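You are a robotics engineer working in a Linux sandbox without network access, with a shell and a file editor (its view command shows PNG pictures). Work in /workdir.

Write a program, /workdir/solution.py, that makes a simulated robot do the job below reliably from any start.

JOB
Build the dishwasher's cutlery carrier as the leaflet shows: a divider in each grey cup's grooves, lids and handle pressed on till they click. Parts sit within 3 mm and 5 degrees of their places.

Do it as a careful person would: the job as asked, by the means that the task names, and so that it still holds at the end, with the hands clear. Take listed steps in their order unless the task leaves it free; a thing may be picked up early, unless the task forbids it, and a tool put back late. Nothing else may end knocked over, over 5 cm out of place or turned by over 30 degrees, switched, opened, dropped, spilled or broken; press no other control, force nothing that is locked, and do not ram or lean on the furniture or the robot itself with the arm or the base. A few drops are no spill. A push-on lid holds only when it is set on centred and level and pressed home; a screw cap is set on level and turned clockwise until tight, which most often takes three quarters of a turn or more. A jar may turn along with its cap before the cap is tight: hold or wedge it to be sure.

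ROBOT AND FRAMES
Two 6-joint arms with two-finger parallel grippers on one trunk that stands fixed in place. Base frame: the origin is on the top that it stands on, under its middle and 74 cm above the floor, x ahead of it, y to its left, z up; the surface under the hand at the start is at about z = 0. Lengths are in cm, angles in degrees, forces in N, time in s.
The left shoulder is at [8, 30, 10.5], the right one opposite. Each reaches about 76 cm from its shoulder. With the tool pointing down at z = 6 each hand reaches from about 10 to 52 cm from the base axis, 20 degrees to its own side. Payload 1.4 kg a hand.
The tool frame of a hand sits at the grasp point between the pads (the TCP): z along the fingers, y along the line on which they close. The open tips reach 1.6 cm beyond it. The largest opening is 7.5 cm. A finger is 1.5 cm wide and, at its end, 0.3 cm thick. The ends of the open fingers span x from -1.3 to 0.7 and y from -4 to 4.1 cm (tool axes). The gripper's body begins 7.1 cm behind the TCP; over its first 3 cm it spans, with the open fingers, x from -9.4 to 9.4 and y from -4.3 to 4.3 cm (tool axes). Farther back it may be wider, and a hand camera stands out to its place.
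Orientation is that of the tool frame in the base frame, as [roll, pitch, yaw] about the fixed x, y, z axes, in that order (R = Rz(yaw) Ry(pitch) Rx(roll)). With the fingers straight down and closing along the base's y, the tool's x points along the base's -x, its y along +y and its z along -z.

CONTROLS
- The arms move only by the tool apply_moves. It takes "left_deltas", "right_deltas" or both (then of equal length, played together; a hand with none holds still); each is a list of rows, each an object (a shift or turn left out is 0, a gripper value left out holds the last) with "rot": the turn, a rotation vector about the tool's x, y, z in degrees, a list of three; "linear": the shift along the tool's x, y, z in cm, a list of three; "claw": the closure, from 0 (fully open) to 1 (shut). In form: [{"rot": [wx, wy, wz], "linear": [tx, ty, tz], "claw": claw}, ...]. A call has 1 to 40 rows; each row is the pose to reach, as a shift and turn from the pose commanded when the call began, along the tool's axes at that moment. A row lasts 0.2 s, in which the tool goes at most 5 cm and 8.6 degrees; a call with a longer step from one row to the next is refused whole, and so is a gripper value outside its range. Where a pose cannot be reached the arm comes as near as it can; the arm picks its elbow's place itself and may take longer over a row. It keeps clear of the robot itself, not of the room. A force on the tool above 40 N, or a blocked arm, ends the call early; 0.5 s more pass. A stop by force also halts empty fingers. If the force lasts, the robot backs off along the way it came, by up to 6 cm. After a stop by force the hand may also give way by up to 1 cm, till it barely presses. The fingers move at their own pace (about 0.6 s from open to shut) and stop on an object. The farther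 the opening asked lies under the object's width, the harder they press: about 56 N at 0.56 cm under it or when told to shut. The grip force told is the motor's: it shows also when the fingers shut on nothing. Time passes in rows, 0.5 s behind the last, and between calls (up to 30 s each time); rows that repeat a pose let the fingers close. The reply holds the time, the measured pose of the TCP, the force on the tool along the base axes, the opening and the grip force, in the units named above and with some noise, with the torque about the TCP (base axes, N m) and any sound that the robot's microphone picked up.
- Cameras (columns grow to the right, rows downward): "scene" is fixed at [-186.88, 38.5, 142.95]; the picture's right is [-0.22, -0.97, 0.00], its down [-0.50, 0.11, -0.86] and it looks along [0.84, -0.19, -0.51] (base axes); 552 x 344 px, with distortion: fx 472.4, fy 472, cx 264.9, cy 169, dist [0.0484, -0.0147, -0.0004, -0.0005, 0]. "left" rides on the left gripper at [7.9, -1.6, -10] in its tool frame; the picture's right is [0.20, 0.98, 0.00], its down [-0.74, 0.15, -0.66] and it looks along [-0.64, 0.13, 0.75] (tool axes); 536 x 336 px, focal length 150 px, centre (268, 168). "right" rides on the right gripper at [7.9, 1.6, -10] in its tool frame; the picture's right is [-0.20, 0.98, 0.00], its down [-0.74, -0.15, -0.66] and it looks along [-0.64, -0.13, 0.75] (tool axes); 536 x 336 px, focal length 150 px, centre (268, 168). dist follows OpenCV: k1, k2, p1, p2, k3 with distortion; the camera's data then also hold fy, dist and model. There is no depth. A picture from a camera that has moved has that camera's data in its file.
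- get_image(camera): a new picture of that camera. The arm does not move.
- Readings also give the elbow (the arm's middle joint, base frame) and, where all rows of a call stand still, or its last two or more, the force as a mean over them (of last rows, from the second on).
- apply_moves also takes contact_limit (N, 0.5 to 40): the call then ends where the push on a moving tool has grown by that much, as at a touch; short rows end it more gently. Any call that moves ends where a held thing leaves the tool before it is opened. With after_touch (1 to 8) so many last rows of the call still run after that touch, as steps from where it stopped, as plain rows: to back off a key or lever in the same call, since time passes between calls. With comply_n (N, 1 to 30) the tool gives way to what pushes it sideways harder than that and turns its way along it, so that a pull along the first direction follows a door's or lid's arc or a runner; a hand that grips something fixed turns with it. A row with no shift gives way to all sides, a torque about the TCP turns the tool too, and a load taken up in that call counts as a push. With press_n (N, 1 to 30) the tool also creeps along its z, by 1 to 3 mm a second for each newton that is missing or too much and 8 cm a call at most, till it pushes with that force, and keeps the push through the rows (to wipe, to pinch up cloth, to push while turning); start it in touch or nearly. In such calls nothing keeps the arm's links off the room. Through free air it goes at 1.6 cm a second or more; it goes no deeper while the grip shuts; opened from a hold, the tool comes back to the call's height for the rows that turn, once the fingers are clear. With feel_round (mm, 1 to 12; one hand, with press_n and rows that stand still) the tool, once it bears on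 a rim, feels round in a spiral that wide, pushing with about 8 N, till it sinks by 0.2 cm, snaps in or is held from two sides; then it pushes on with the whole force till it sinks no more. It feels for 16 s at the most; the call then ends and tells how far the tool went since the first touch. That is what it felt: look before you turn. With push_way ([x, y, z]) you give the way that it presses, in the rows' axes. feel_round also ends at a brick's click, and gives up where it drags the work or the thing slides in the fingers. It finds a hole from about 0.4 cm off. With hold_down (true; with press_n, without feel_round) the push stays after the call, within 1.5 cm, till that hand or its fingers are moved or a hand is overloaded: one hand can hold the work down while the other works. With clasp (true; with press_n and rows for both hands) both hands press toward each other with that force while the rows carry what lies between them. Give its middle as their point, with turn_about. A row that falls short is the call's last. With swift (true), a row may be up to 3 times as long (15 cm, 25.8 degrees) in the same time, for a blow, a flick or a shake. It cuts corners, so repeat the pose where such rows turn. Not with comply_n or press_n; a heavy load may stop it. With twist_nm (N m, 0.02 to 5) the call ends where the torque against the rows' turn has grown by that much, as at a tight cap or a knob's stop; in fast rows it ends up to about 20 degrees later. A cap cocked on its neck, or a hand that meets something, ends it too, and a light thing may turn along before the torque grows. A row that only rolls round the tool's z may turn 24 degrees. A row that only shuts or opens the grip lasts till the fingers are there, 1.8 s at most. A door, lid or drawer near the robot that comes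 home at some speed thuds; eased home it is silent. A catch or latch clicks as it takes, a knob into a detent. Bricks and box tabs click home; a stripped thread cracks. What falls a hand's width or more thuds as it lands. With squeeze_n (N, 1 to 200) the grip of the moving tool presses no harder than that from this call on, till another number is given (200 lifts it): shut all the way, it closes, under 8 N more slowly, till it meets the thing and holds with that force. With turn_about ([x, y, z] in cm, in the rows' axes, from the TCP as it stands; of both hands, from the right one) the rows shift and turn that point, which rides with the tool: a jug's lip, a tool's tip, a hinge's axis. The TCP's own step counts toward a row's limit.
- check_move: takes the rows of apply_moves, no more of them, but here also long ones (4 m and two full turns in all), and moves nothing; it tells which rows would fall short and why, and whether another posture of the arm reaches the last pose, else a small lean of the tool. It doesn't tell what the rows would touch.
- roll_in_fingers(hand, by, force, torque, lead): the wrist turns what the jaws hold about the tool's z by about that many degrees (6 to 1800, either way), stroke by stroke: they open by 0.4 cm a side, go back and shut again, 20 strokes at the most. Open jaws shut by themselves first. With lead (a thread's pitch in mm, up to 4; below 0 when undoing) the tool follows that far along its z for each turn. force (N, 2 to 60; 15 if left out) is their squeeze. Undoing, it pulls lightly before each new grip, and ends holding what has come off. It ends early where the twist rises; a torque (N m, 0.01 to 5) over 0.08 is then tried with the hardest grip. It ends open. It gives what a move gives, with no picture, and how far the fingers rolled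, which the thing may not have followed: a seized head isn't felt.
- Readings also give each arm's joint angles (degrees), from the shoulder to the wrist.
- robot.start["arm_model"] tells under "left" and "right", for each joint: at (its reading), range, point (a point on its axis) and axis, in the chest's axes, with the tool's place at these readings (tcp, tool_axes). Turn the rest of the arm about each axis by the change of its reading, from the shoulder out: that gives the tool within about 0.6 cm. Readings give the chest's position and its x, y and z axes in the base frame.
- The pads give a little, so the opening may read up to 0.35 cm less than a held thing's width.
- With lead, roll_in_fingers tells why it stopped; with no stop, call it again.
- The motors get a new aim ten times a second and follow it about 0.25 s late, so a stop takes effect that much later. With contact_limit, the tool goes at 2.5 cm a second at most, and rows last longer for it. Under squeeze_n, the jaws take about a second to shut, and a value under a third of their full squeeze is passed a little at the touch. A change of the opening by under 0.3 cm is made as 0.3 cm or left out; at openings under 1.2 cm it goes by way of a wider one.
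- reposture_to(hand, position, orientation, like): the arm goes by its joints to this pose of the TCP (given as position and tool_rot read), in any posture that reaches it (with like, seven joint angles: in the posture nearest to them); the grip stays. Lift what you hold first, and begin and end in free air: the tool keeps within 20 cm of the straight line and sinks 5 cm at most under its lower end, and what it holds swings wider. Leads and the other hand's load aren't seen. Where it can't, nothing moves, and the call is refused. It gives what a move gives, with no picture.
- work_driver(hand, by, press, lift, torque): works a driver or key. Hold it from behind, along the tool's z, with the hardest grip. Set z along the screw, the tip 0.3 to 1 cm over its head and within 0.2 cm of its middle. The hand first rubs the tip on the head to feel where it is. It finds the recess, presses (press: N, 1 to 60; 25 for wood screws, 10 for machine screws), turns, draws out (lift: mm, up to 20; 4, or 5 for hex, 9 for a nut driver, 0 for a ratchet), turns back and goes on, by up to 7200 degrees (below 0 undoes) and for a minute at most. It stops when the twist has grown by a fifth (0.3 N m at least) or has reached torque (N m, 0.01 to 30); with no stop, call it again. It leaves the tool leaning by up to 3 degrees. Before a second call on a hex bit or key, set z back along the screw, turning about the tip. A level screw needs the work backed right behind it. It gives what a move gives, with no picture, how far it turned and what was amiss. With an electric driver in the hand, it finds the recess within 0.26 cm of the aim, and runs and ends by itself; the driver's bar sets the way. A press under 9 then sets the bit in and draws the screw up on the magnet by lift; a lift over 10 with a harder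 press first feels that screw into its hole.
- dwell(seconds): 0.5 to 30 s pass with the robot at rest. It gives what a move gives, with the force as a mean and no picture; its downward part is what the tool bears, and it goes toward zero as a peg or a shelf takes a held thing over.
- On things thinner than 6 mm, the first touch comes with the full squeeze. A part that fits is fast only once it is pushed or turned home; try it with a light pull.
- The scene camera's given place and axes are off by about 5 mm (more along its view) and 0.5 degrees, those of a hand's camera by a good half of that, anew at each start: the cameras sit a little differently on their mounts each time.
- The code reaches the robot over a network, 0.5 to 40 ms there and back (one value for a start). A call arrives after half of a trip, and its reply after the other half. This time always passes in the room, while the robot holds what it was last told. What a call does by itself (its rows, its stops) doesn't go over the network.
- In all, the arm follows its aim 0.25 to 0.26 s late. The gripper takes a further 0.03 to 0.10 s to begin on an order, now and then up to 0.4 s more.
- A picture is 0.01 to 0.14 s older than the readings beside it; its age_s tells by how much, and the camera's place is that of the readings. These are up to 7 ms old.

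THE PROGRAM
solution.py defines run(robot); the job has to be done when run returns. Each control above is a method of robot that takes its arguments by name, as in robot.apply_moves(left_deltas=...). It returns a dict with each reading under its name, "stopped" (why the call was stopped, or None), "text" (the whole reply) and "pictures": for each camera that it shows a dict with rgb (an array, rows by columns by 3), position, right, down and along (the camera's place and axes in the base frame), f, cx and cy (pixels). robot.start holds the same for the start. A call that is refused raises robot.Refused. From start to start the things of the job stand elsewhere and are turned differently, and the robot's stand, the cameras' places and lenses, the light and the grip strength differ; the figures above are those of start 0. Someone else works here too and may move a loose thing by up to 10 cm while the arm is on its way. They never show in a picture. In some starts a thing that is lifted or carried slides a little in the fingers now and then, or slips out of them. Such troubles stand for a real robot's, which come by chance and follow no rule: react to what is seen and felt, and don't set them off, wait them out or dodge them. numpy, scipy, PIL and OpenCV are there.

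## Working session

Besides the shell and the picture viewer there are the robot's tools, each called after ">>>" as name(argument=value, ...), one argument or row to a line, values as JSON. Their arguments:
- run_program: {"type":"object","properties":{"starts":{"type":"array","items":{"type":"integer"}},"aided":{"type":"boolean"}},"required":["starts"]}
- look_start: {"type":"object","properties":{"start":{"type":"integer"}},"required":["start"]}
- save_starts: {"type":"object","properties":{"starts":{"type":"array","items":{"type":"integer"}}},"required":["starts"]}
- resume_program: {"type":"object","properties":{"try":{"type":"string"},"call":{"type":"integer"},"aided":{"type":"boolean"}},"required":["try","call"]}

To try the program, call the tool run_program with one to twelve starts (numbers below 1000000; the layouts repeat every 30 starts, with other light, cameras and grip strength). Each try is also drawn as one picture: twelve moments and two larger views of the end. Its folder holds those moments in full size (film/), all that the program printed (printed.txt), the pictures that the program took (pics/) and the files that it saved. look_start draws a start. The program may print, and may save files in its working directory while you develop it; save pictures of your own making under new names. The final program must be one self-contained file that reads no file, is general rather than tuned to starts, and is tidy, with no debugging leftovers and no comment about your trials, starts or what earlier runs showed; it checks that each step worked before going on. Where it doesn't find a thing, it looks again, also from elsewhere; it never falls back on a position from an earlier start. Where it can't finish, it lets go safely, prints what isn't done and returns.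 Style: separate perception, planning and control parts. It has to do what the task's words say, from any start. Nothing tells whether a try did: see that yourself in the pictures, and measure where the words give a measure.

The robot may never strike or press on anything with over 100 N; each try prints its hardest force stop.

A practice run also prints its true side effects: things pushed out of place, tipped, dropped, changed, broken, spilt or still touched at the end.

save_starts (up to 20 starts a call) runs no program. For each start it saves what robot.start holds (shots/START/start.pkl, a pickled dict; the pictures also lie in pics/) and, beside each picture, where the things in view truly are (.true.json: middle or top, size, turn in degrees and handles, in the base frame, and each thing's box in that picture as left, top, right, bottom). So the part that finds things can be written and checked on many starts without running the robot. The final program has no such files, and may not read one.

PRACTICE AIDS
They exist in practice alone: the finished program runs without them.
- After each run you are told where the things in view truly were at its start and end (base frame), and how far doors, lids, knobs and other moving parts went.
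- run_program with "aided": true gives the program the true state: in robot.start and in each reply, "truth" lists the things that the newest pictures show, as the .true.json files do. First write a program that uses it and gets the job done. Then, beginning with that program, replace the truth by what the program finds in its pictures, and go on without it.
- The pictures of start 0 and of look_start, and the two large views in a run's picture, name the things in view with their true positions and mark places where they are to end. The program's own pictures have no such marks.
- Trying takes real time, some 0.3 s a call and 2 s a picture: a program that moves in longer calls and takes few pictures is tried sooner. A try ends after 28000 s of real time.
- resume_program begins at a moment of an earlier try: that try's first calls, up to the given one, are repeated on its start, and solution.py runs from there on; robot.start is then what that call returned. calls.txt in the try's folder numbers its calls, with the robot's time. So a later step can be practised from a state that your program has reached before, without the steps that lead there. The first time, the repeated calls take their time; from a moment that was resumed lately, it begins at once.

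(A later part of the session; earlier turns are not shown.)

```bash
cd /workdir && cat src/c_perception.py
```

```text
# ======================================================================================
# Perception
# ======================================================================================

class Picture:
    """A hand camera's picture, prepared for measuring edges and colours."""

    def __init__(self, shot, hand):
        rgb = shot["rgb"].astype(np.float32)
        self.height, self.width = rgb.shape[:2]
        self.focal, self.centre = shot["f"], np.array([shot["cx"], shot["cy"]]) - 0.5
        self.tone = cv2.GaussianBlur(np.log(rgb + 20), (0, 0), 0.6)
        self.rgb, self.hand, self.joints, self.opening = rgb, hand, hand.joints, hand.opening
        slopes = np.hypot(*np.gradient(self.tone.mean(2)))
        self.contrast = np.clip(0.2 * np.percentile(slopes, 97), 0.035, 0.06)

    def blind(self):
        """Marks the pixels that the camera's own hand takes up."""
        mask = np.zeros((self.height, self.width), np.uint8)
        housing = np.array([[73, 168], [-47, 168], [-87, 128], [-117, 83], [-104, 56], [108, 56], [103, 108]])
        cv2.fillPoly(mask, [np.int32(housing * [-self.hand.sign, 1] + self.centre + 0.5)], 1)
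        for corners in finger_corners(self.opening):
            for piece in (corners[:8], corners[4:]):
                pixels = np.int32(np.round(self.project(carry(inverse(self.hand.mount()), piece))))
                cv2.fillConvexPoly(mask, cv2.convexHull(pixels), 1)
        return cv2.dilate(mask, np.ones((5, 5), np.uint8))

    def to_camera(self):
        return inverse(self.hand.camera_at(self.joints))

    def size_of(self, kind, pose):
        """How large a thing at this pose in the camera shows."""
        points = carry(pose, kind.plain.points[::8])
        return np.sum(self.shows(points) / np.maximum(np.linalg.norm(points, axis=1), 15) ** 2)

    def project(self, points):
        return self.focal * points[..., :2] / np.maximum(points[..., 2:], 0.5) + self.centre

    def shows(self, points):
        """Whether points (in the camera's axes) fall into the free part of the picture."""
        pixels = self.project(points)
        inside = (points[..., 2] > 1.5) & (pixels > 2).all(-1) & (pixels < [self.width - 3, self.height - 3]).all(-1)
        return inside & (self.lookup(self.blind, pixels) == 0)

    def lookup(self, layer, pixels):
        columns = np.clip(pixels[..., 0] + 0.5, 0, self.width - 1).astype(int)
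        rows = np.clip(pixels[..., 1] + 0.5, 0, self.height - 1).astype(int)
        return layer[rows, columns]

    def hues(self):
        """Each pixel's class of colour; the hand's dark grey housing gives the white balance."""
        housing = self.rgb[-28:-4, self.width // 2 - 18:self.width // 2 + 18].mean((0, 1))
        tone = np.log(cv2.GaussianBlur(self.rgb, (0, 0), 0.7) + 5) - np.log(housing + 5)
        chroma = tone[..., [0, 2]] - tone[..., [1]]
        classes = {WOOD: (0.2, -0.22), GREY: (0, 0), GREEN: (-0.7, -0.06), BLUE: (-0.4, 0.4)}
        return np.argmin([np.sum((chroma - np.float32(classes[hue])) ** 2, -1) for hue in sorted(classes)], 0)

    def directions(self):
        """For each pixel and eight directions, how well an edge nearby runs that way."""
        grey = self.tone.mean(2, keepdims=True)
        vivid = grey + 2 * (self.tone - grey)
        dx, dy = (cv2.Sobel(vivid, -1, *order, scale=1 / 8) for order in ((1, 0), (0, 1)))
        xx, yy, xy = (np.mean(product, 2) for product in (dx * dx, dy * dy, dx * dy))
        strength, across = (xx + yy) / (xx + yy + 0.05 ** 2), np.arctan2(2 * xy, xx - yy)
        layers = np.dstack([strength * np.maximum(-np.cos(across - k * np.pi / 4), 0) ** 3 for k in range(8)])
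        layers = cv2.GaussianBlur(cv2.dilate(np.float32(layers), np.ones((3, 3))), (0, 0), 1.0)
        return layers - 0.5 * cv2.blur(layers, (15, 15))

    def runs_along(self, points, ahead):
        """How well an edge runs from each point (in the camera's axes) toward the one ahead of it."""
        pixels = self.project(points)
        run = self.project(ahead) - pixels
        direction = np.round(np.arctan2(run[..., 1:], run[..., :1]) * 8 / np.pi).astype(int) % 8
        return np.take_along_axis(self.lookup(self.directions, pixels), direction, -1)[..., 0]

    def edges_across(self, pixels, normals, reach):
        """Scans across each pixel in half-pixel steps: the edges' offsets and strengths (0 to 1)."""
        steps = np.arange(-reach - 1, reach + 1.1, 0.5, dtype=np.float32)
        line = np.float32(pixels)[:, None] + steps[:, None] * np.float32(normals)[:, None]
        sideways = np.float32(normals[:, None, ::-1] * [1, -1])
        profile = sum(cv2.remap(self.tone, line + k * sideways, None, cv2.INTER_LINEAR,
                                borderMode=cv2.BORDER_REPLICATE) for k in (-1, 0, 1)) / 3
        red, green, blue = np.moveaxis(profile[:, 2:] - profile[:, :-2], -1, 0)
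        grey = (red + green + blue) / 3
        slope = np.sqrt(grey ** 2 + 4 * ((red - grey) ** 2 + (green - grey) ** 2 + (blue - grey) ** 2))
        before, here, after = slope[:, :-2], slope[:, 1:-1], slope[:, 2:]
        peak = (here >= after) & (here > before)
        offsets = steps[2:-2] + 0.25 * peak * (before - after) / np.minimum(before - 2 * here + after, -1e-6)
        return offsets, peak * here ** 2 / (here ** 2 + self.contrast ** 2)


class Edges:
    """Points on a thing's edges, in its own axes, that a picture should show."""

    def __init__(self, picture, points, along):
        self.picture, self.points, self.along = picture, points, along
        self.share, self.clarity = 1.0, np.ones(len(points))

    @classmethod
    def in_view(cls, picture, solid, pose, screens=(), most=600):
        """The solid's edges that neither it nor the screens (solid, pose in the camera) hide."""
        eye = inverse(pose)[:3, 3]
        facing = ((eye - solid.points) * solid.outward > 0).sum(1)
        index = np.nonzero(np.where(solid.convex, facing > 0, facing == 2))[0]
        lifted = solid.points + 0.02 * solid.outward
        index = index[~solid.hides(eye, lifted[index])]
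        unscreened = max(len(index), 1)
        index = index[picture.shows(carry(pose, solid.points[index]))]
        for other, other_pose in screens:
            camera = inverse(other_pose)
            index = index[~other.hides(camera[:3, 3], carry(camera @ pose, lifted[index]))]
        chosen = index[np.linspace(0, len(index) - 1, min(len(index), most)).astype(int)]
        edges = cls(picture, solid.points[chosen], solid.along[chosen])
        edges.share = len(index) / unscreened
        if len(index):
            edges.discount_crowded(pose, solid.points[index], solid.along[index])
        return edges

    def discount_crowded(self, pose, points, along):
        """Trusts an edge less where a parallel one runs too near for the picture to tell them apart."""
        pixels, normals, _, _ = self.linearise(pose)
        apart = np.float32(self.picture.project(carry(pose, points)))[None] - np.float32(pixels)[:, None]
        across = np.abs(apart[..., 0] * normals[:, :1] + apart[..., 1] * normals[:, 1:])
        lengthwise = np.abs(apart[..., 0] * normals[:, 1:] - apart[..., 1] * normals[:, :1])
        rival = (across > 0.4) & (lengthwise < 2.5) & (self.along @ along.T > 0.5)
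        self.clarity = np.clip((np.where(rival, across, 9).min(1) / 2.5) ** 2, 0.15, 1)

    def linearise(self, pose):
        """Pixels, normals, the pixels' shift along these per twist of the thing, and weights."""
        points, along = carry(pose, self.points), self.along @ pose[:3, :3].T
        depth = np.maximum(points[:, 2:], 1.0)
        tangents = along[:, :2] * depth - points[:, :2] * along[:, 2:]
        lengths = np.linalg.norm(tangents, axis=1, keepdims=True) + 1e-9
        normals = tangents[:, ::-1] * [-1, 1] / lengths
        scale = self.picture.focal / depth
        gradient = np.c_[normals, -(normals * points[:, :2] / depth).sum(1)] * scale @ pose[:3, :3]
        weights = np.minimum(0.15 * lengths * scale / depth, 1)[:, 0] * self.clarity
        return self.picture.project(points), normals, np.c_[gradient, np.cross(self.points, gradient)], weights

    def doubt(self, pose, covariance):
        """How many pixels the edges may be off."""
        _, _, jacobian, weights = self.linearise(pose)
        return np.sqrt(np.average((jacobian @ covariance * jacobian).sum(1), weights=weights))

    def match(self, poses):
        """A quick score for each of many poses."""
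        points, ahead = (carry(np.float32(poses), np.float32(self.points + k * self.along)) for k in (0, 0.2))
        return np.mean(self.picture.runs_along(points, ahead) * self.picture.shows(points), 1)

    def search(self, pose, twist, covariance, scale, rng):
        """The best of many twists that move the edges by about `scale` pixels."""
        pixels, normals, jacobian, weights = self.linearise(pose @ from_twist(twist))
        prior = np.linalg.inv(covariance)
        narrowed = np.linalg.inv(prior + jacobian.T * weights @ jacobian / (weights.sum() * scale ** 2))
        trials = rng.standard_normal((700, 6)) @ np.linalg.cholesky(narrowed).T * 1.3
        trials[0] = 0
        reach, width = np.ceil(3 * scale), max(0.8, scale / 3)
        _, strengths = self.picture.edges_across(pixels, normals, reach)
        table = np.zeros_like(strengths)
        for k in range(-int(4 * width), int(4 * width) + 1):
            np.maximum(table, np.roll(strengths, k, 1) * np.float32(np.exp(-(k / width) ** 2 / 8)), out=table)
        table[:, [0, -1]] = 0.2
        columns = np.clip(2 * (np.float32(trials) @ np.float32(jacobian.T) + reach) + 0.5, 0, table.shape[1] - 1)
        scores = table[np.arange(len(table)), columns.astype(np.int32)] @ weights / weights.sum()
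        trials += twist
        return trials[np.argmax(scores - 0.004 * (trials @ prior * trials).sum(1))]

    def refine(self, pose, twist, covariance):
        """Draws the edges onto the nearest ones in the picture: twist, its information and a score."""
        prior = np.linalg.inv(covariance)
        for width in (1.5, 1.2, 1.0, 0.8, 0.8):
            pixels, normals, jacobian, weights = self.linearise(pose @ from_twist(twist))
            offsets, strengths = self.picture.edges_across(pixels, normals, np.ceil(2.5 * width))
            strengths = strengths * np.exp(-0.5 * (offsets / width) ** 2)
            best = np.arange(len(pixels)), strengths.argmax(1)
            independent = 30 / (30 + weights.sum())
            weighted = jacobian.T * weights * strengths[best] * independent / (0.5 * width) ** 2
            information = weighted @ jacobian
            twist = twist + np.linalg.solve(information + prior, weighted @ offsets[best] - prior @ twist)
        return twist, information, np.average(strengths[best], weights=weights)


class Fit:
    """Where a picture shows a thing that was expected at `pose` in the camera, give or take `covariance`."""

    def __init__(self, picture, kind, pose, covariance, screens, rng):
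        self.score = self.size = self.doubt = 0.0
        edges, twist = Edges.in_view(picture, kind.plain, pose, screens, 250), np.zeros(6)
        self.share = edges.share
        if len(edges.points) < 15:
            return
        self.doubt = edges.doubt(pose, covariance)
        scale = min(1.5 * self.doubt, 14)
        while scale > 4:
            twist = edges.search(pose, twist, covariance, scale, rng)
            scale /= 2
        edges = Edges.in_view(picture, kind.fine, pose @ from_twist(twist), screens)
        if len(edges.points) < 15:
            return
        while scale > 1.2:
            twist = edges.search(pose, twist, covariance, scale, rng)
            scale /= 2
        twist, information, self.score = edges.refine(pose, twist, covariance)
        trust = np.linalg.inv(np.eye(6) + information @ kind.roughness)
        self.information, self.pull = trust @ information, trust @ np.linalg.solve(covariance, twist)
        self.pose = pose @ from_twist(twist)
        self.size = edges.linearise(self.pose)[3].sum()

    def good(self):
        """A strong match, the stronger where it could have caught the wrong edges."""
        return self.size > 25 and self.score > (0.45 if self.share > 0.55 or self.doubt < 2.5 else 0.62)


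class Hand:
    """What is known of one arm: its readings, and by how much the true hand lies off them."""

    BASE, OFFSET, SAG, PLAY, TOOL, MOUNT = (slice(k, k + 6) for k in range(0, 36, 6))
    PLAY_COVARIANCE = np.diag([0.15, 0.15, 0.2, 0.25, 0.3, 0.3]) ** 2

    def __init__(self, world, side):
        self.world, self.side, self.sign = world, side, SIDES[side]
        mean = np.zeros(36)
        mean[self.BASE] = 0, 0, -0.3, 0, np.radians(-1.1), 0
        mean[self.SAG] = 0, 0.07, 0.07, 0.5, 0.15, 0
        self.slot = world.extend(mean, block_diag(
            spread(0.8, 0.3, 0.4, 0.3, 0.5, 0.3), np.diag([0.5, 0.6, 1, 1, 1.3, 2]) ** 2,
            np.diag([0.01, 0.04, 0.1, 0.2, 0.2, 0.01]) ** 2, self.PLAY_COVARIANCE,
            spread(0.25, 0.25, 0.3, 0.3, 0.3, 0.3), spread(0.15, 0.16, 0.25, 0.2, 0.2, 0.2)))
        self.joints, self.opening, self.grip = np.zeros(6), OPEN, None

    def read(self, reply):
        tool = shift(*reply[self.side + "_position"])
        tool[:3, :3] = Rotation.from_euler("xyz", reply[self.side + "_tool_rot"], degrees=True).as_matrix()
        joints, finer = np.delete(reply[self.side + "_joint angles"], 2), solve_joints(self.sign, tool)
        if np.all(np.abs(finer - joints) < 1):
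            joints = finer
        self.assume(joints)
        self.opening = reply[self.side + "_grip_width"]

    def assume(self, joints):
        """Takes the arm to stand at these readings; the joints' play is forgotten as far as they differ."""
        moved = np.abs(joints - self.joints)
        kept = np.exp(-(moved + 0.3 * moved.max()) / 25)
        self.world.fade(self.slot[self.PLAY], kept, self.PLAY_COVARIANCE * (1 - kept ** 2))
        self.joints = joints

    def frames(self, joints):
        """The true frames of links and tool at these joint readings."""
        errors = self.world.state[self.slot]
        sag = errors[self.SAG] * gravity_torques(self.sign, link_frames(self.sign, joints))
        base = arm_base(self.sign) @ from_twist(errors[self.BASE]) @ inverse(arm_base(self.sign))
        frames = [base @ f for f in link_frames(self.sign, joints + errors[self.OFFSET] + errors[self.PLAY] + sag)]
        frames[-1] = frames[-1] @ from_twist(errors[self.TOOL])
        return frames

    def joints_for(self, tool):
        """The joint readings at which the tool truly has this pose (or array of poses)."""
        joints = wanted = solve_joints(self.sign, tool)
        for _ in range(3):
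            joints = joints + wanted - solve_joints(self.sign, self.frames(joints)[-1])
        return joints

    def pose(self):
        return self.frames(self.joints)[-1]

    def mount(self):
        return camera_mount(self.sign) @ from_twist(self.world.state[self.slot[self.MOUNT]])

    def camera_at(self, joints):
        return self.frames(joints)[-1] @ self.mount()

    def camera(self):
        return self.camera_at(self.joints)

    def locate(self):
        """The tool's pose, and its twist in the base frame per change of the world's state."""
        frames = self.frames(self.joints)
        per_degree = np.radians(joint_axes(self.sign, frames))
        torques = gravity_torques(self.sign, frames)
        jacobian = np.zeros((6, len(self.world.state)))
        jacobian[:, self.slot[:self.MOUNT.start]] = np.hstack([
            adjoint(arm_base(self.sign)), per_degree, per_degree * torques, per_degree, adjoint(frames[-1])])
        return frames[-1], jacobian

    def locate_camera(self):
        tool, jacobian = self.locate()
        camera = tool @ self.mount()
        jacobian[:, self.slot[self.MOUNT]] = adjoint(camera)
        return camera, jacobian


class Part:
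    """A thing whose pose is tracked: on the table, in a hand or seated in another part."""

    def __init__(self, world, kind):
        self.world, self.kind, self.found = world, kind, False
        self.slot = world.extend(np.zeros(6), np.eye(6))
        self.parent, self.anchor, self.slack = None, np.eye(4), np.zeros((6, 6))

    def put(self, parent, pose, covariance, slack=None):
        """Sets the pose anew, in the axes of the parent (None for the table).

        The slack tells how the part may shift unnoticed; it is the covariance if left out.
        """
        self.parent, self.anchor, self.slack = parent, pose, covariance if slack is None else slack
        self.world.fade(self.slot, np.zeros(6), covariance)
        self.found = True

    def lay(self, pose, sigma=0.3):
        """Sets the pose anew as one of rest on the table."""
        level = inverse(pose) @ shift(*pose[:2, 3], 0)
        self.put(None, pose, spread(sigma, sigma, 0.01, 0.03, 0.03, min(10 * sigma, 30), about=level),
                 spread(0.3, 0.3, 0.002, 0.01, 0.01, 3, about=level))

    def lose(self):
        """Keeps the pose only as a hint where to look for the part."""
        self.put(None, self.pose(), np.eye(6))
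        self.found = False

    def root(self):
        """The part at the bottom of the assembly that this one is in."""
        return self.parent.root() if isinstance(self.parent, Part) else self

    def members(self):
        return [part for part in self.world.stock if part.root() is self]

    def loosen(self, covariance):
        self.world.fade(self.slot, np.ones(6), covariance)

    def slips(self, count):
        """Random motions of the part in its own axes, well beyond its slack."""
        twists = self.world.rng.multivariate_normal(np.zeros(6), 9 * self.slack, count, method="eigh")
        return np.linalg.matrix_power(np.array([from_twist(twist / 8) for twist in twists]), 8)

    def local(self):
        return self.anchor @ from_twist(self.world.state[self.slot])

    def pose(self):
        return self.local() if self.parent is None else self.parent.pose() @ self.local()

    def locate(self):
        pose, jacobian = np.eye(4), np.zeros((6, len(self.world.state)))
        if self.parent is not None:
            pose, jacobian = self.parent.locate()
        pose = pose @ self.local()
        jacobian[:, self.slot] = adjoint(pose)
        return pose, jacobian


class World:
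    """A Kalman filter over both arms' errors and the poses of all things found."""

    def __init__(self):
        self.state, self.covariance = np.zeros(0), np.zeros((0, 0))
        self.rng = np.random.default_rng(0)
        self.hands = {side: Hand(self, side) for side in SIDES}
        self.stock = []

    @property
    def parts(self):
        """The things whose place is known."""
        return [part for part in self.stock if part.root().found]

    def missing(self):
        return [part for part in self.stock if part.root() is part and not part.found]

    def extend(self, mean, covariance):
        self.state, self.covariance = np.r_[self.state, mean], block_diag(self.covariance, covariance)
        return np.arange(len(self.state))[-len(mean):]

    def fade(self, slot, kept, covariance):
        self.state[slot] *= kept
        self.covariance[slot] *= kept[:, None]
        self.covariance[:, slot] *= kept
        self.covariance[np.ix_(slot, slot)] += covariance

    def add(self, kind):
        self.stock.append(Part(self, kind))
        return self.stock[-1]

    def all(self, kind):
        return [part for part in self.parts if part.kind is kind]

    def other(self, hand):
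        return next(other for other in self.hands.values() if other is not hand)

    def load(self, hand):
        """The part in that hand, if any."""
        return next((part for part in self.parts if part.parent is hand), None)

    def seen_from(self, hand, thing):
        """A thing's pose in the hand's camera, and its own twist per change of the state."""
        camera, camera_jacobian = hand.locate_camera()
        pose, jacobian = thing.locate()
        return inverse(camera) @ pose, adjoint(inverse(pose)) @ (jacobian - camera_jacobian)

    def absorb(self, hand, thing, measured, information, pull):
        """Corrects the state by a fit: the thing's pose in the camera, and which way the edges still pull it."""
        start = self.state.copy()
        for _ in range(2):
            pose, jacobian = self.seen_from(hand, thing)
            cross = self.covariance @ jacobian.T
            gain = cross @ np.linalg.inv(np.eye(6) + information @ jacobian @ cross)
            miss = to_twist(inverse(pose) @ measured) + jacobian @ (self.state - start)
            self.state = start + gain @ (pull + information @ miss)
        self.covariance -= gain @ information @ cross.T
        self.covariance = (self.covariance + self.covariance.T) / 2

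    def measure_mount(self, hand, picture):
        """Finds how the camera sits on the open hand from the hand's outline."""
        lines = HAND_OUTLINE * [1, -hand.sign, 1]
        points = np.concatenate([np.linspace(a, b, 21)[1::2] for a, b in lines])
        along = np.repeat(lines[:, 1] - lines[:, 0], 10, 0)
        edges = Edges(picture, points, along / np.linalg.norm(along, axis=1, keepdims=True))
        pose, jacobian = self.seen_from(hand, hand)
        covariance, twist = jacobian @ self.covariance @ jacobian.T, np.zeros(6)
        for scale in (6, 3, 1.5):
            twist = edges.search(pose, twist, covariance, scale, self.rng)
        twist, information, score = edges.refine(pose, twist, covariance)
        if score > 0.45:
            self.absorb(hand, hand, pose @ from_twist(twist), information, np.linalg.solve(covariance, twist))

    @contextlib.contextmanager
    def as_in(self, picture):
        """Takes the arm to stand, for a while, as it did when it took an earlier picture."""
        now = picture.hand.joints
        picture.hand.assume(picture.joints)
        yield picture.hand
        picture.hand.assume(now)

    @contextlib.contextmanager
    def on_trial(self, missing):
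        """Undoes what is learnt while a missing thing is tried at some place."""
        before = self.state.copy(), self.covariance.copy()
        yield
        (self.state, self.covariance), missing.found = before, False

    def screens(self, hand):
        """Each known thing's pose in the hand's camera."""
        camera = inverse(hand.camera())
        return {part: camera @ part.pose() for part in self.parts}

    def fit(self, hand, picture, part, widely=False):
        """Fits one part, or finds it shifted, and takes a good fit in."""
        def fit_at(pose, covariance):
            return Fit(picture, part.kind, pose, covariance, screens, self.rng)

        pose, jacobian = self.seen_from(hand, part)
        screens = [(other.kind.plain, place) for other, place in self.screens(hand).items() if other is not part]
        screens.append((GRIPPER, inverse(hand.camera()) @ self.other(hand).pose() @ shift(-1, 0, 0)))
        covariance, root = jacobian @ self.covariance @ jacobian.T, part.root()
        fit = fit_at(pose, covariance)
        if fit.score < 0.7 and fit.share > 0.25:
            lever = jacobian[:, root.slot]
            shifted = fit_at(pose, covariance + lever @ root.slack @ lever.T)
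            if shifted.good() and shifted.score > fit.score + 0.05:
                root.loosen(root.slack)
                fit = shifted
        if widely and fit.score < 0.55 and fit.size > 40 and fit.share > 0.25:
            edges, options = Edges.in_view(picture, part.kind.plain, pose, screens, 100), []
            for link in {root, part}:
                lever, own = jacobian[:, link.slot], inverse(link.pose()) @ part.pose()
                slips = link.slips(2500)
                poses = pose @ inverse(own) @ slips @ own
                options += [(fit_at(poses[k], covariance + lever @ link.slack @ lever.T / 2), link, slips[k])
                            for k in np.argsort(-edges.match(poses))[:3]]
            slipped, link, slip = max(options, key=lambda option: option[0].score)
            if slipped.good() and slipped.score > max(fit.score + 0.12, 0.55):
                link.put(link.parent, link.local() @ slip, link.slack)
                fit = slipped
        if fit.good():
            self.absorb(hand, part, fit.pose, fit.information, fit.pull)
        return fit

    def largest_first(self, hand, picture):
        screens = self.screens(hand)
        return sorted(screens, key=lambda part: -picture.size_of(part.kind, screens[part]))

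    def track(self, hand, picture, wanted=(), most=6):
        """Fits the wanted things and those that show best, what the other hand holds last, and returns their fits."""
        order = [part for rank, part in enumerate(self.largest_first(hand, picture)) if rank < most or part in wanted]
        order.sort(key=lambda part: part.parent is self.other(hand))
        fits = {part: self.fit(hand, picture, part) for part in order}
        for part in order:
            if fits[part].score < 0.55 and (part in wanted or isinstance(part.parent, Part) and fits[part].share > 0.5):
                fits[part] = self.fit(hand, picture, part, widely=True)
        return fits
```

```bash
cd /workdir && cat src/d_search.py src/f_control.py
```

```text
class View:
    """A picture, where its camera stood, and what the known things hide in it."""

    def __init__(self, world, picture):
        self.picture = picture
        self.to_camera = picture.to_camera()
        self.nearest = self.paint([box for part in world.parts for box in carry(part.pose(), part.kind.boxes)])

    def paint(self, boxes, values=None):
        """A layer that holds, for each pixel, the value (or else the distance) of the nearest box there."""
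        layer = np.full(self.picture.blind.shape, np.inf, np.float32)
        boxes = carry(self.to_camera, np.reshape(boxes, (-1, 8, 3)))
        distances = np.linalg.norm(boxes, axis=2).min(1)
        for k in np.argsort(-distances):
            if boxes[k, :, 2].min() > 0.5:
                hull = cv2.convexHull(np.int32(self.picture.project(boxes[k]) + 0.5))
                cv2.fillConvexPoly(layer, hull, float((distances if values is None else values)[k]))
        return layer

    def seen(self, poses, points):
        """Pixels of a thing's points at each pose, and how much each counts: nothing if hidden, less if far."""
        points = carry(np.float32(self.to_camera @ poses), np.float32(points))
        pixels, distances = self.picture.project(points), np.linalg.norm(points, axis=-1)
        free = self.picture.shows(points) & (distances < self.picture.lookup(self.nearest, pixels))
        return pixels, free * np.minimum(45 / distances, 1) ** 2


class Hunt:
    """Searches pictures for a thing on the table, together with what stands in it."""

    def __init__(self, world, pictures, root):
        self.views, self.rng = [View(world, picture) for picture in pictures], world.rng
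        pieces = [(part.kind, inverse(root.pose()) @ part.pose()) for part in root.members()]
        self.boxes = np.concatenate([carry(pose, kind.boxes) for kind, pose in pieces])
        self.hues = np.concatenate([kind.box_hues for kind, _ in pieces])
        self.probes = np.concatenate([0.6 * self.boxes[:, k] + 0.4 * self.boxes.mean(1) for k in (0, 3, 5, 6)])
        rows = np.concatenate([np.dstack([carry(pose, solid.points), carry(pose, solid.points + 0.2 * solid.along),
                                          solid.outward @ pose[:3, :3].T])[solid.convex]
                               for solid, pose in [(kind.plain, pose) for kind, pose in pieces]])
        self.edges = np.float32(np.moveaxis(rows[self.rng.permutation(len(rows))[:150]], 2, 0))
        self.enough = 0.6 * np.sqrt(len(pictures))

    def colouring(self, poses):
        """The share of the thing that has the right hue in the pictures, at each pose."""
        right = total = 0
        for view in self.views:
            pixels, weights = view.seen(poses, self.probes)
            right += np.mean(weights * (view.picture.lookup(view.picture.hues, pixels) == np.tile(self.hues, 4)), 1)
            total += weights.mean(1)
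        return right / np.maximum(total, self.enough)

    def outline(self, poses, samples=150):
        """How well the thing's edges match the pictures, at each pose."""
        (points, ahead, outward), matched, total = self.edges[:, :samples], 0, 0
        for view in self.views:
            eyes = np.float32(inverse(view.to_camera @ poses)[:, None, :3, 3])
            facing = ((eyes - points) * outward > 0.05).any(2)
            weights = view.seen(poses, points)[1] * facing / (facing.sum(1, keepdims=True) + 1)
            match = view.picture.runs_along(*(carry(np.float32(view.to_camera @ poses), row) for row in (points, ahead)))
            matched, total = matched + (match * weights).sum(1), total + weights.sum(1)
        return matched / np.maximum(total, self.enough)

    def merit(self, poses):
        return self.outline(poses) + 0.4 * self.colouring(poses)

    def places(self, rest, count):
        """The likeliest distinct poses of the thing resting in one way, with their merits."""
        def poses(rows):
            return on_table(*rows.T) @ rest

        period = 180 if rest[2, 2] > 0.999 else 360
        cells = np.mgrid[-14:64:1.5, -78:50:1.5, 0:1].reshape(3, -1).T
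        cells = cells[self.colouring(poses(cells)) > 0.25]
        rows = (cells[:, None] + np.outer(np.arange(0, period, 15), [0, 0, 1])).reshape(-1, 3)
        colouring = self.colouring(poses(rows))
        rows, colouring = rows[colouring > 0.45], colouring[colouring > 0.45]
        rows = rows[np.argsort(-self.outline(poses(rows), 24) - 0.2 * colouring)[:1200]]
        for kept, apart, jitter in ((30, 1.5, 1.0), (10, 2.0, 0.5), (count, 2.5, 0)):
            if not len(rows):
                return []
            merits, best = self.merit(poses(rows)), []
            while len(best) < kept and merits.max() > 0:
                best.append((merits.max(), rows[merits.argmax()]))
                away = rows - best[-1][1]
                away[:, 2] = ((away[:, 2] + period / 2) % period - period / 2) / 12
                merits[np.linalg.norm(away, axis=1) < apart] = 0
            steps = self.rng.normal(0, jitter, (30, 3)) * [0.6, 0.6, 5] * (np.arange(30) > 0)[:, None]
            rows = np.reshape([row + steps for _, row in best], (-1, 3))
        return [(merit, poses(row[None])[0]) for merit, row in best]

    def quality(self, pose, fits):
        """Rates a fitted pose by its edges, the telling hue inside its outline and other hues just outside it."""
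        boxes, hue, counts = carry(pose, self.boxes), self.hues.max(), np.zeros(4)
        for view in self.views:
            body = np.uint8(view.paint(boxes, self.hues) == hue)
            free, right = view.picture.blind == 0, view.picture.hues == hue
            inside = free & (body > 0) & (view.paint(boxes) < view.nearest)
            wide, narrow = (cv2.dilate(body, np.ones((k, k))) for k in (9, 3))
            ring = free & (wide > narrow) & np.isinf(view.nearest)
            counts += right[inside].sum(), inside.sum(), np.sum(~right[ring]), ring.sum()
        inside, outside = counts[::2] / (counts[1::2] + 10)
        sizes = np.array([fit.size for fit in fits])
        score = sizes @ [fit.score for fit in fits] / (sizes.sum() + 5)
        self.detail = score, self.merit(pose[None])[0], inside, outside
        return score * self.merit(pose[None])[0] * min(inside / 0.8, 1) * (0.3 + 0.7 * outside)


class Sighting:
    """A place in one picture where a thing may be, though the camera's own place is still in doubt."""

    def __init__(self, world, hunt, root, pose):
        view, = hunt.views
        self.world, self.picture, self.kind, self.seen = world, view.picture, root.kind, view.to_camera @ pose
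        with world.on_trial(root), world.as_in(self.picture) as hand:
            self.lay(root)
            fit = self.apply(root)
            self.seen = world.seen_from(hand, root)[0]
            self.quality = hunt.quality(inverse(view.to_camera) @ self.seen, [fit])

    def lay(self, root):
        pose = self.picture.hand.camera() @ self.seen
        root.lay(on_table(*pose[:2, 3], heading(pose)), 10)

    def apply(self, root):
        """Takes the thing to lie in this line of sight and fits it there."""
        sightline = shift(*self.kind.middle)
        sightline[:3, :3] = Rotation.align_vectors(inverse(self.seen)[:3, 3] - self.kind.middle, [0, 0, 1])[0].as_matrix()
        information = np.linalg.inv(spread(0.5, 0.5, 4, 4, 4, 4, about=sightline))
        self.world.absorb(self.picture.hand, root, self.seen, information, np.zeros(6))
        return self.world.fit(self.picture.hand, self.picture, root)

    def shows(self, root):
        """Whether this is a known thing seen again; if so, the sighting takes over which way round it is."""
        pose, jacobian = self.world.seen_from(self.picture.hand, root)
        covariance = jacobian @ self.world.covariance @ jacobian.T + spread(0.4, 0.4, 0.4, 2, 2, 2)
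        for seen in self.seen @ turn("z", [0, 180]):
            miss = to_twist(inverse(pose) @ seen)
            if miss @ np.linalg.solve(covariance, miss) < 20:
                self.seen = seen
                return True
        return False


def taken(world, kind, pose):
    """Whether a thing at this pose would stand in one that is already known."""
    return any(np.mean(np.all(np.abs(carry(inverse(part.pose()) @ pose, kind.dots) - part.kind.middle)
                              < part.kind.plain.high - part.kind.middle, 1)) > 0.1 for part in world.parts)


def calibrate(world, pictures):
    """Finds the green and blue things picture by picture, the clearest first, which ties the cameras together."""
    roots = {root.kind: root for root in world.missing() if root.kind in (GREEN_CUP, *LIDS)}
    sightings = []
    for picture, root in itertools.product(pictures, roots.values()):
        hunt = Hunt(world, [picture], root)
        sightings += [Sighting(world, hunt, root, pose) for merit, pose in hunt.places(np.eye(4), 3) if merit > 0.7]
    for sighting in sorted(sightings, key=lambda sighting: -sighting.quality):
        if sighting.quality < 0.45:
            break
        with world.as_in(sighting.picture) as hand:
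            root = next(filter(sighting.shows, world.all(sighting.kind)), None)
            spare = [part for part in world.missing() if part.kind is sighting.kind]
            if root is None and spare and not taken(world, sighting.kind, hand.camera() @ sighting.seen):
                root = spare[0]
                sighting.lay(root)
            if root:
                sighting.apply(root)


def fit_in_all(world, pictures, root, pose):
    """Takes a thing to lie about there and fits it and what stands in it in each picture, the nearest first."""
    root.lay(pose, 0.5)
    fits = []
    for picture in sorted(pictures, key=lambda picture: -picture.size_of(root.kind, picture.to_camera() @ pose))[:6]:
        with world.as_in(picture) as hand:
            fits += [world.fit(hand, picture, part) for part in world.largest_first(hand, picture) if part.root() is root]
    return fits


def find(world, pictures, root):
    """Searches the pictures together for a missing thing and, if it shows, tracks it from then on."""
    hunt = Hunt(world, pictures, root)
    places = [place for rest in root.kind.rests for place in hunt.places(rest, 3) if not taken(world, root.kind, place[1])]
    rated = []
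    for merit, pose in sorted(places, key=lambda place: -place[0])[:3]:
        with world.on_trial(root):
            fits = fit_in_all(world, pictures, root, pose)
            rated.append((hunt.quality(root.pose(), fits), root.pose(), hunt.detail))
    quality, pose, _ = max(rated, key=lambda entry: entry[0], default=(0, None, 0))
    world.log = rated
    if quality > root.kind.least_quality:
        fit_in_all(world, pictures, root, pose)
    return root.found


# ======================================================================================
# Control
# ======================================================================================

class Arm:
    """Moves one arm and keeps the world's readings up to date."""

    FRICTION = np.array([0.2, 0.25, 0.25, 0.25, 0.3, 0.25])
    STIFFNESS = np.array([80, 80, 80, 10, 10, 10])

    def __init__(self, robot, world, side):
        self.robot, self.world, self.side = robot, world, side
        self.hand = world.hands[side]
        self.hand.read(robot.start)
        self.aim, self.trim = self.hand.joints, np.zeros(6)
        self.clicked, self.latest = False, None

    def listen(self, reply):
        self.clicked |= "snap" in reply["text"]
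        return reply

    def play(self, postures, opening=None, **options):
        """Commands these postures, one to a row. Returns False if the arm was stopped."""
        for first in range(0, len(postures), 40):
            batch = np.array(postures[first:first + 40])
            tools = link_frames(self.hand.sign, np.vstack([self.aim, batch]))[-1]
            rows = [{"linear": twist[:3].tolist(), "rot": np.degrees(twist[3:]).tolist()}
                    for twist in map(to_twist, inverse(tools[0]) @ tools[1:])]
            if opening is not None:
                rows[0]["claw"] = float(1 - opening / OPEN)
            try:
                reply = self.listen(self.robot.apply_moves(**{self.side + "_deltas": rows}, **options))
            except self.robot.Refused as refusal:
                raise Setback(f"a move was refused: {refusal}") from refusal
            for hand in self.world.hands.values():
                hand.read(reply)
            stopped = reply["stopped"] or "out of reach" in reply["text"]
            self.aim, self.trim = (self.hand.joints, np.zeros(6)) if stopped else (batch[-1], self.trim)
            self.check_load()
            if stopped:
                return False
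        return True

    def check_load(self):
        part = self.world.load(self.hand)
        if part and not self.holds(self.hand.grip):
            part.lose()
            raise Setback(f"the {part.kind.name} slipped out of the fingers")

    def holds(self, grip):
        return max(grip.width - 0.4, 0.1) < self.hand.opening < grip.width + 0.3

    def follow(self, corners, speed=4.0, **options):
        """Runs through postures at up to `speed` cm a row, starting and ending gently."""
        path = np.concatenate([beads_of_joints(a, b, 0.5) for a, b in zip(corners, corners[1:])])
        tools = link_frames(self.hand.sign, path)[-1]
        steps = inverse(tools[:-1]) @ tools[1:]
        turns = np.degrees(Rotation.from_matrix(steps[:, :3, :3]).magnitude())
        rows = np.r_[0, np.cumsum(np.maximum(np.linalg.norm(steps[:, :3, 3], axis=1) / speed, turns / min(7.5, 4 * speed)) + 1e-6)]
        count = int(np.ceil(rows[-1])) + 1 + 2 * (rows[-1] > 0.7)
        paces = np.minimum(np.minimum(np.arange(1, count + 1), np.arange(count, 0, -1) - 0.3) / 2.5, 1)
        marks = np.cumsum(paces) / paces.sum() * rows[-1]
        return self.play(np.stack([np.interp(marks, rows, joint) for joint in path.T], 1), **options)

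    def travel(self, goal, opening=None):
        """Goes to a posture round whatever is in the way."""
        load, dots = self.world.load(self.hand), finger_dots(max(self.hand.opening, opening or 0))
        if load:
            dots = np.concatenate([dots, carry(load.local(), load.kind.dots)])
        corners = Room(self.world, self.hand).route(self.hand.joints, goal, dots, self.world.rng)
        self.trim = np.zeros(6)
        if not self.follow([self.aim, *corners[1:]], 3.0 if load else 4.0, opening=opening):
            raise Setback(f"the {self.side} arm was stopped on its way")
        if not load and np.abs(self.aim - self.hand.joints).max() > 1.0:
            self.aim = self.hand.joints

    def joints_for(self, tool):
        joints = self.hand.joints_for(tool)
        if np.min(joint_room(joints)) < 0.7:
            raise Setback(f"out of the {self.side} arm's reach")
        return joints

    def slide(self, *tools, speed=1.5, **options):
        """Takes the tool along straight lines, leading each joint by what its friction holds back."""
        corners = [self.aim]
        last, joints = self.hand.pose(), self.hand.joints
        for tool in tools:
            count = int(np.ceil(max(np.divide(gap(last, tool), (1.0, 3.0))) + 1e-6))
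            postures = self.joints_for(np.array([between(last, tool, (k + 1) / count) for k in range(count)]))
            leads = self.FRICTION * np.tanh(np.diff(np.vstack([joints, postures]), axis=0) / 0.08)
            corners += list(postures + self.trim + leads)
            last, joints = tool, postures[-1]
        return self.follow(corners, speed, **options)

    def settle(self, tool, within=0.1, point=np.zeros(3), tries=3):
        """Slides to a pose and corrects till a point of the tool lies that near its place."""
        for _ in range(tries):
            if not self.slide(tool):
                raise Setback(f"the {self.side} hand met something")
            self.trim = np.clip(self.trim + 0.5 * (self.joints_for(tool) - self.hand.joints), -1.5, 1.5)
            miss = carry(self.hand.pose(), point[None])[0] - carry(tool, point[None])[0]
            if np.linalg.norm(miss * [1, 1, 0.7]) < within and gap(self.hand.pose(), tool)[1] < 0.7:
                break

    def press(self, point):
        """Pushes straight down on a point, harder and harder till something clicks, and tells whether it did.

        Each soft joint is led by as much as it takes to bring up the force.
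        """
        rest = self.hand.joints + self.trim
        axes = joint_axes(self.hand.sign, self.hand.frames(self.hand.joints))
        per_newton = -np.degrees((axes[2] + axes[3] * point[1] - axes[4] * point[0]) / 100 / self.STIFFNESS)
        for newtons in (10, 18, 24, 29, 34, 39):
            clicked_before = self.clicked
            if not self.follow([self.aim, rest + newtons * per_newton], 0.6) or clicked_before:
                break
        self.follow([self.aim, rest], 1.0)
        return self.clicked

    def rise(self):
        """Takes the gripper's body straight up from where it starts, then draws the arm in."""
        start, body = link_frames(self.hand.sign, self.aim)[-1], shift(-3, 0, -8)
        outward = turn("z", -self.hand.sign * self.aim[0])
        postures = []
        for share in np.linspace(0.1, 1, 10):
            pose = raised(start @ body, share * max(34 - (start @ body)[2, 3], 0))
            pose[:3, :3] = (outward @ turn("y", -35 * share) @ inverse(outward) @ pose)[:3, :3]
            postures.append(solve_joints(self.hand.sign, pose @ inverse(body)))
        self.follow([self.aim, *postures, survey_joints(self.hand.sign, self.aim[0])])

    def grip(self):
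        self.play([self.aim], 0, squeeze_n=40)

    def set_opening(self, opening, **options):
        self.play([self.aim] * 2, opening, **options)

    def picture(self):
        shot = self.listen(self.robot.get_image(camera=self.side))["pictures"][self.side]
        self.latest = Picture(shot, self.hand)
        return self.latest

    def look(self, *wanted):
        return self.world.track(self.hand, self.picture(), wanted)
```

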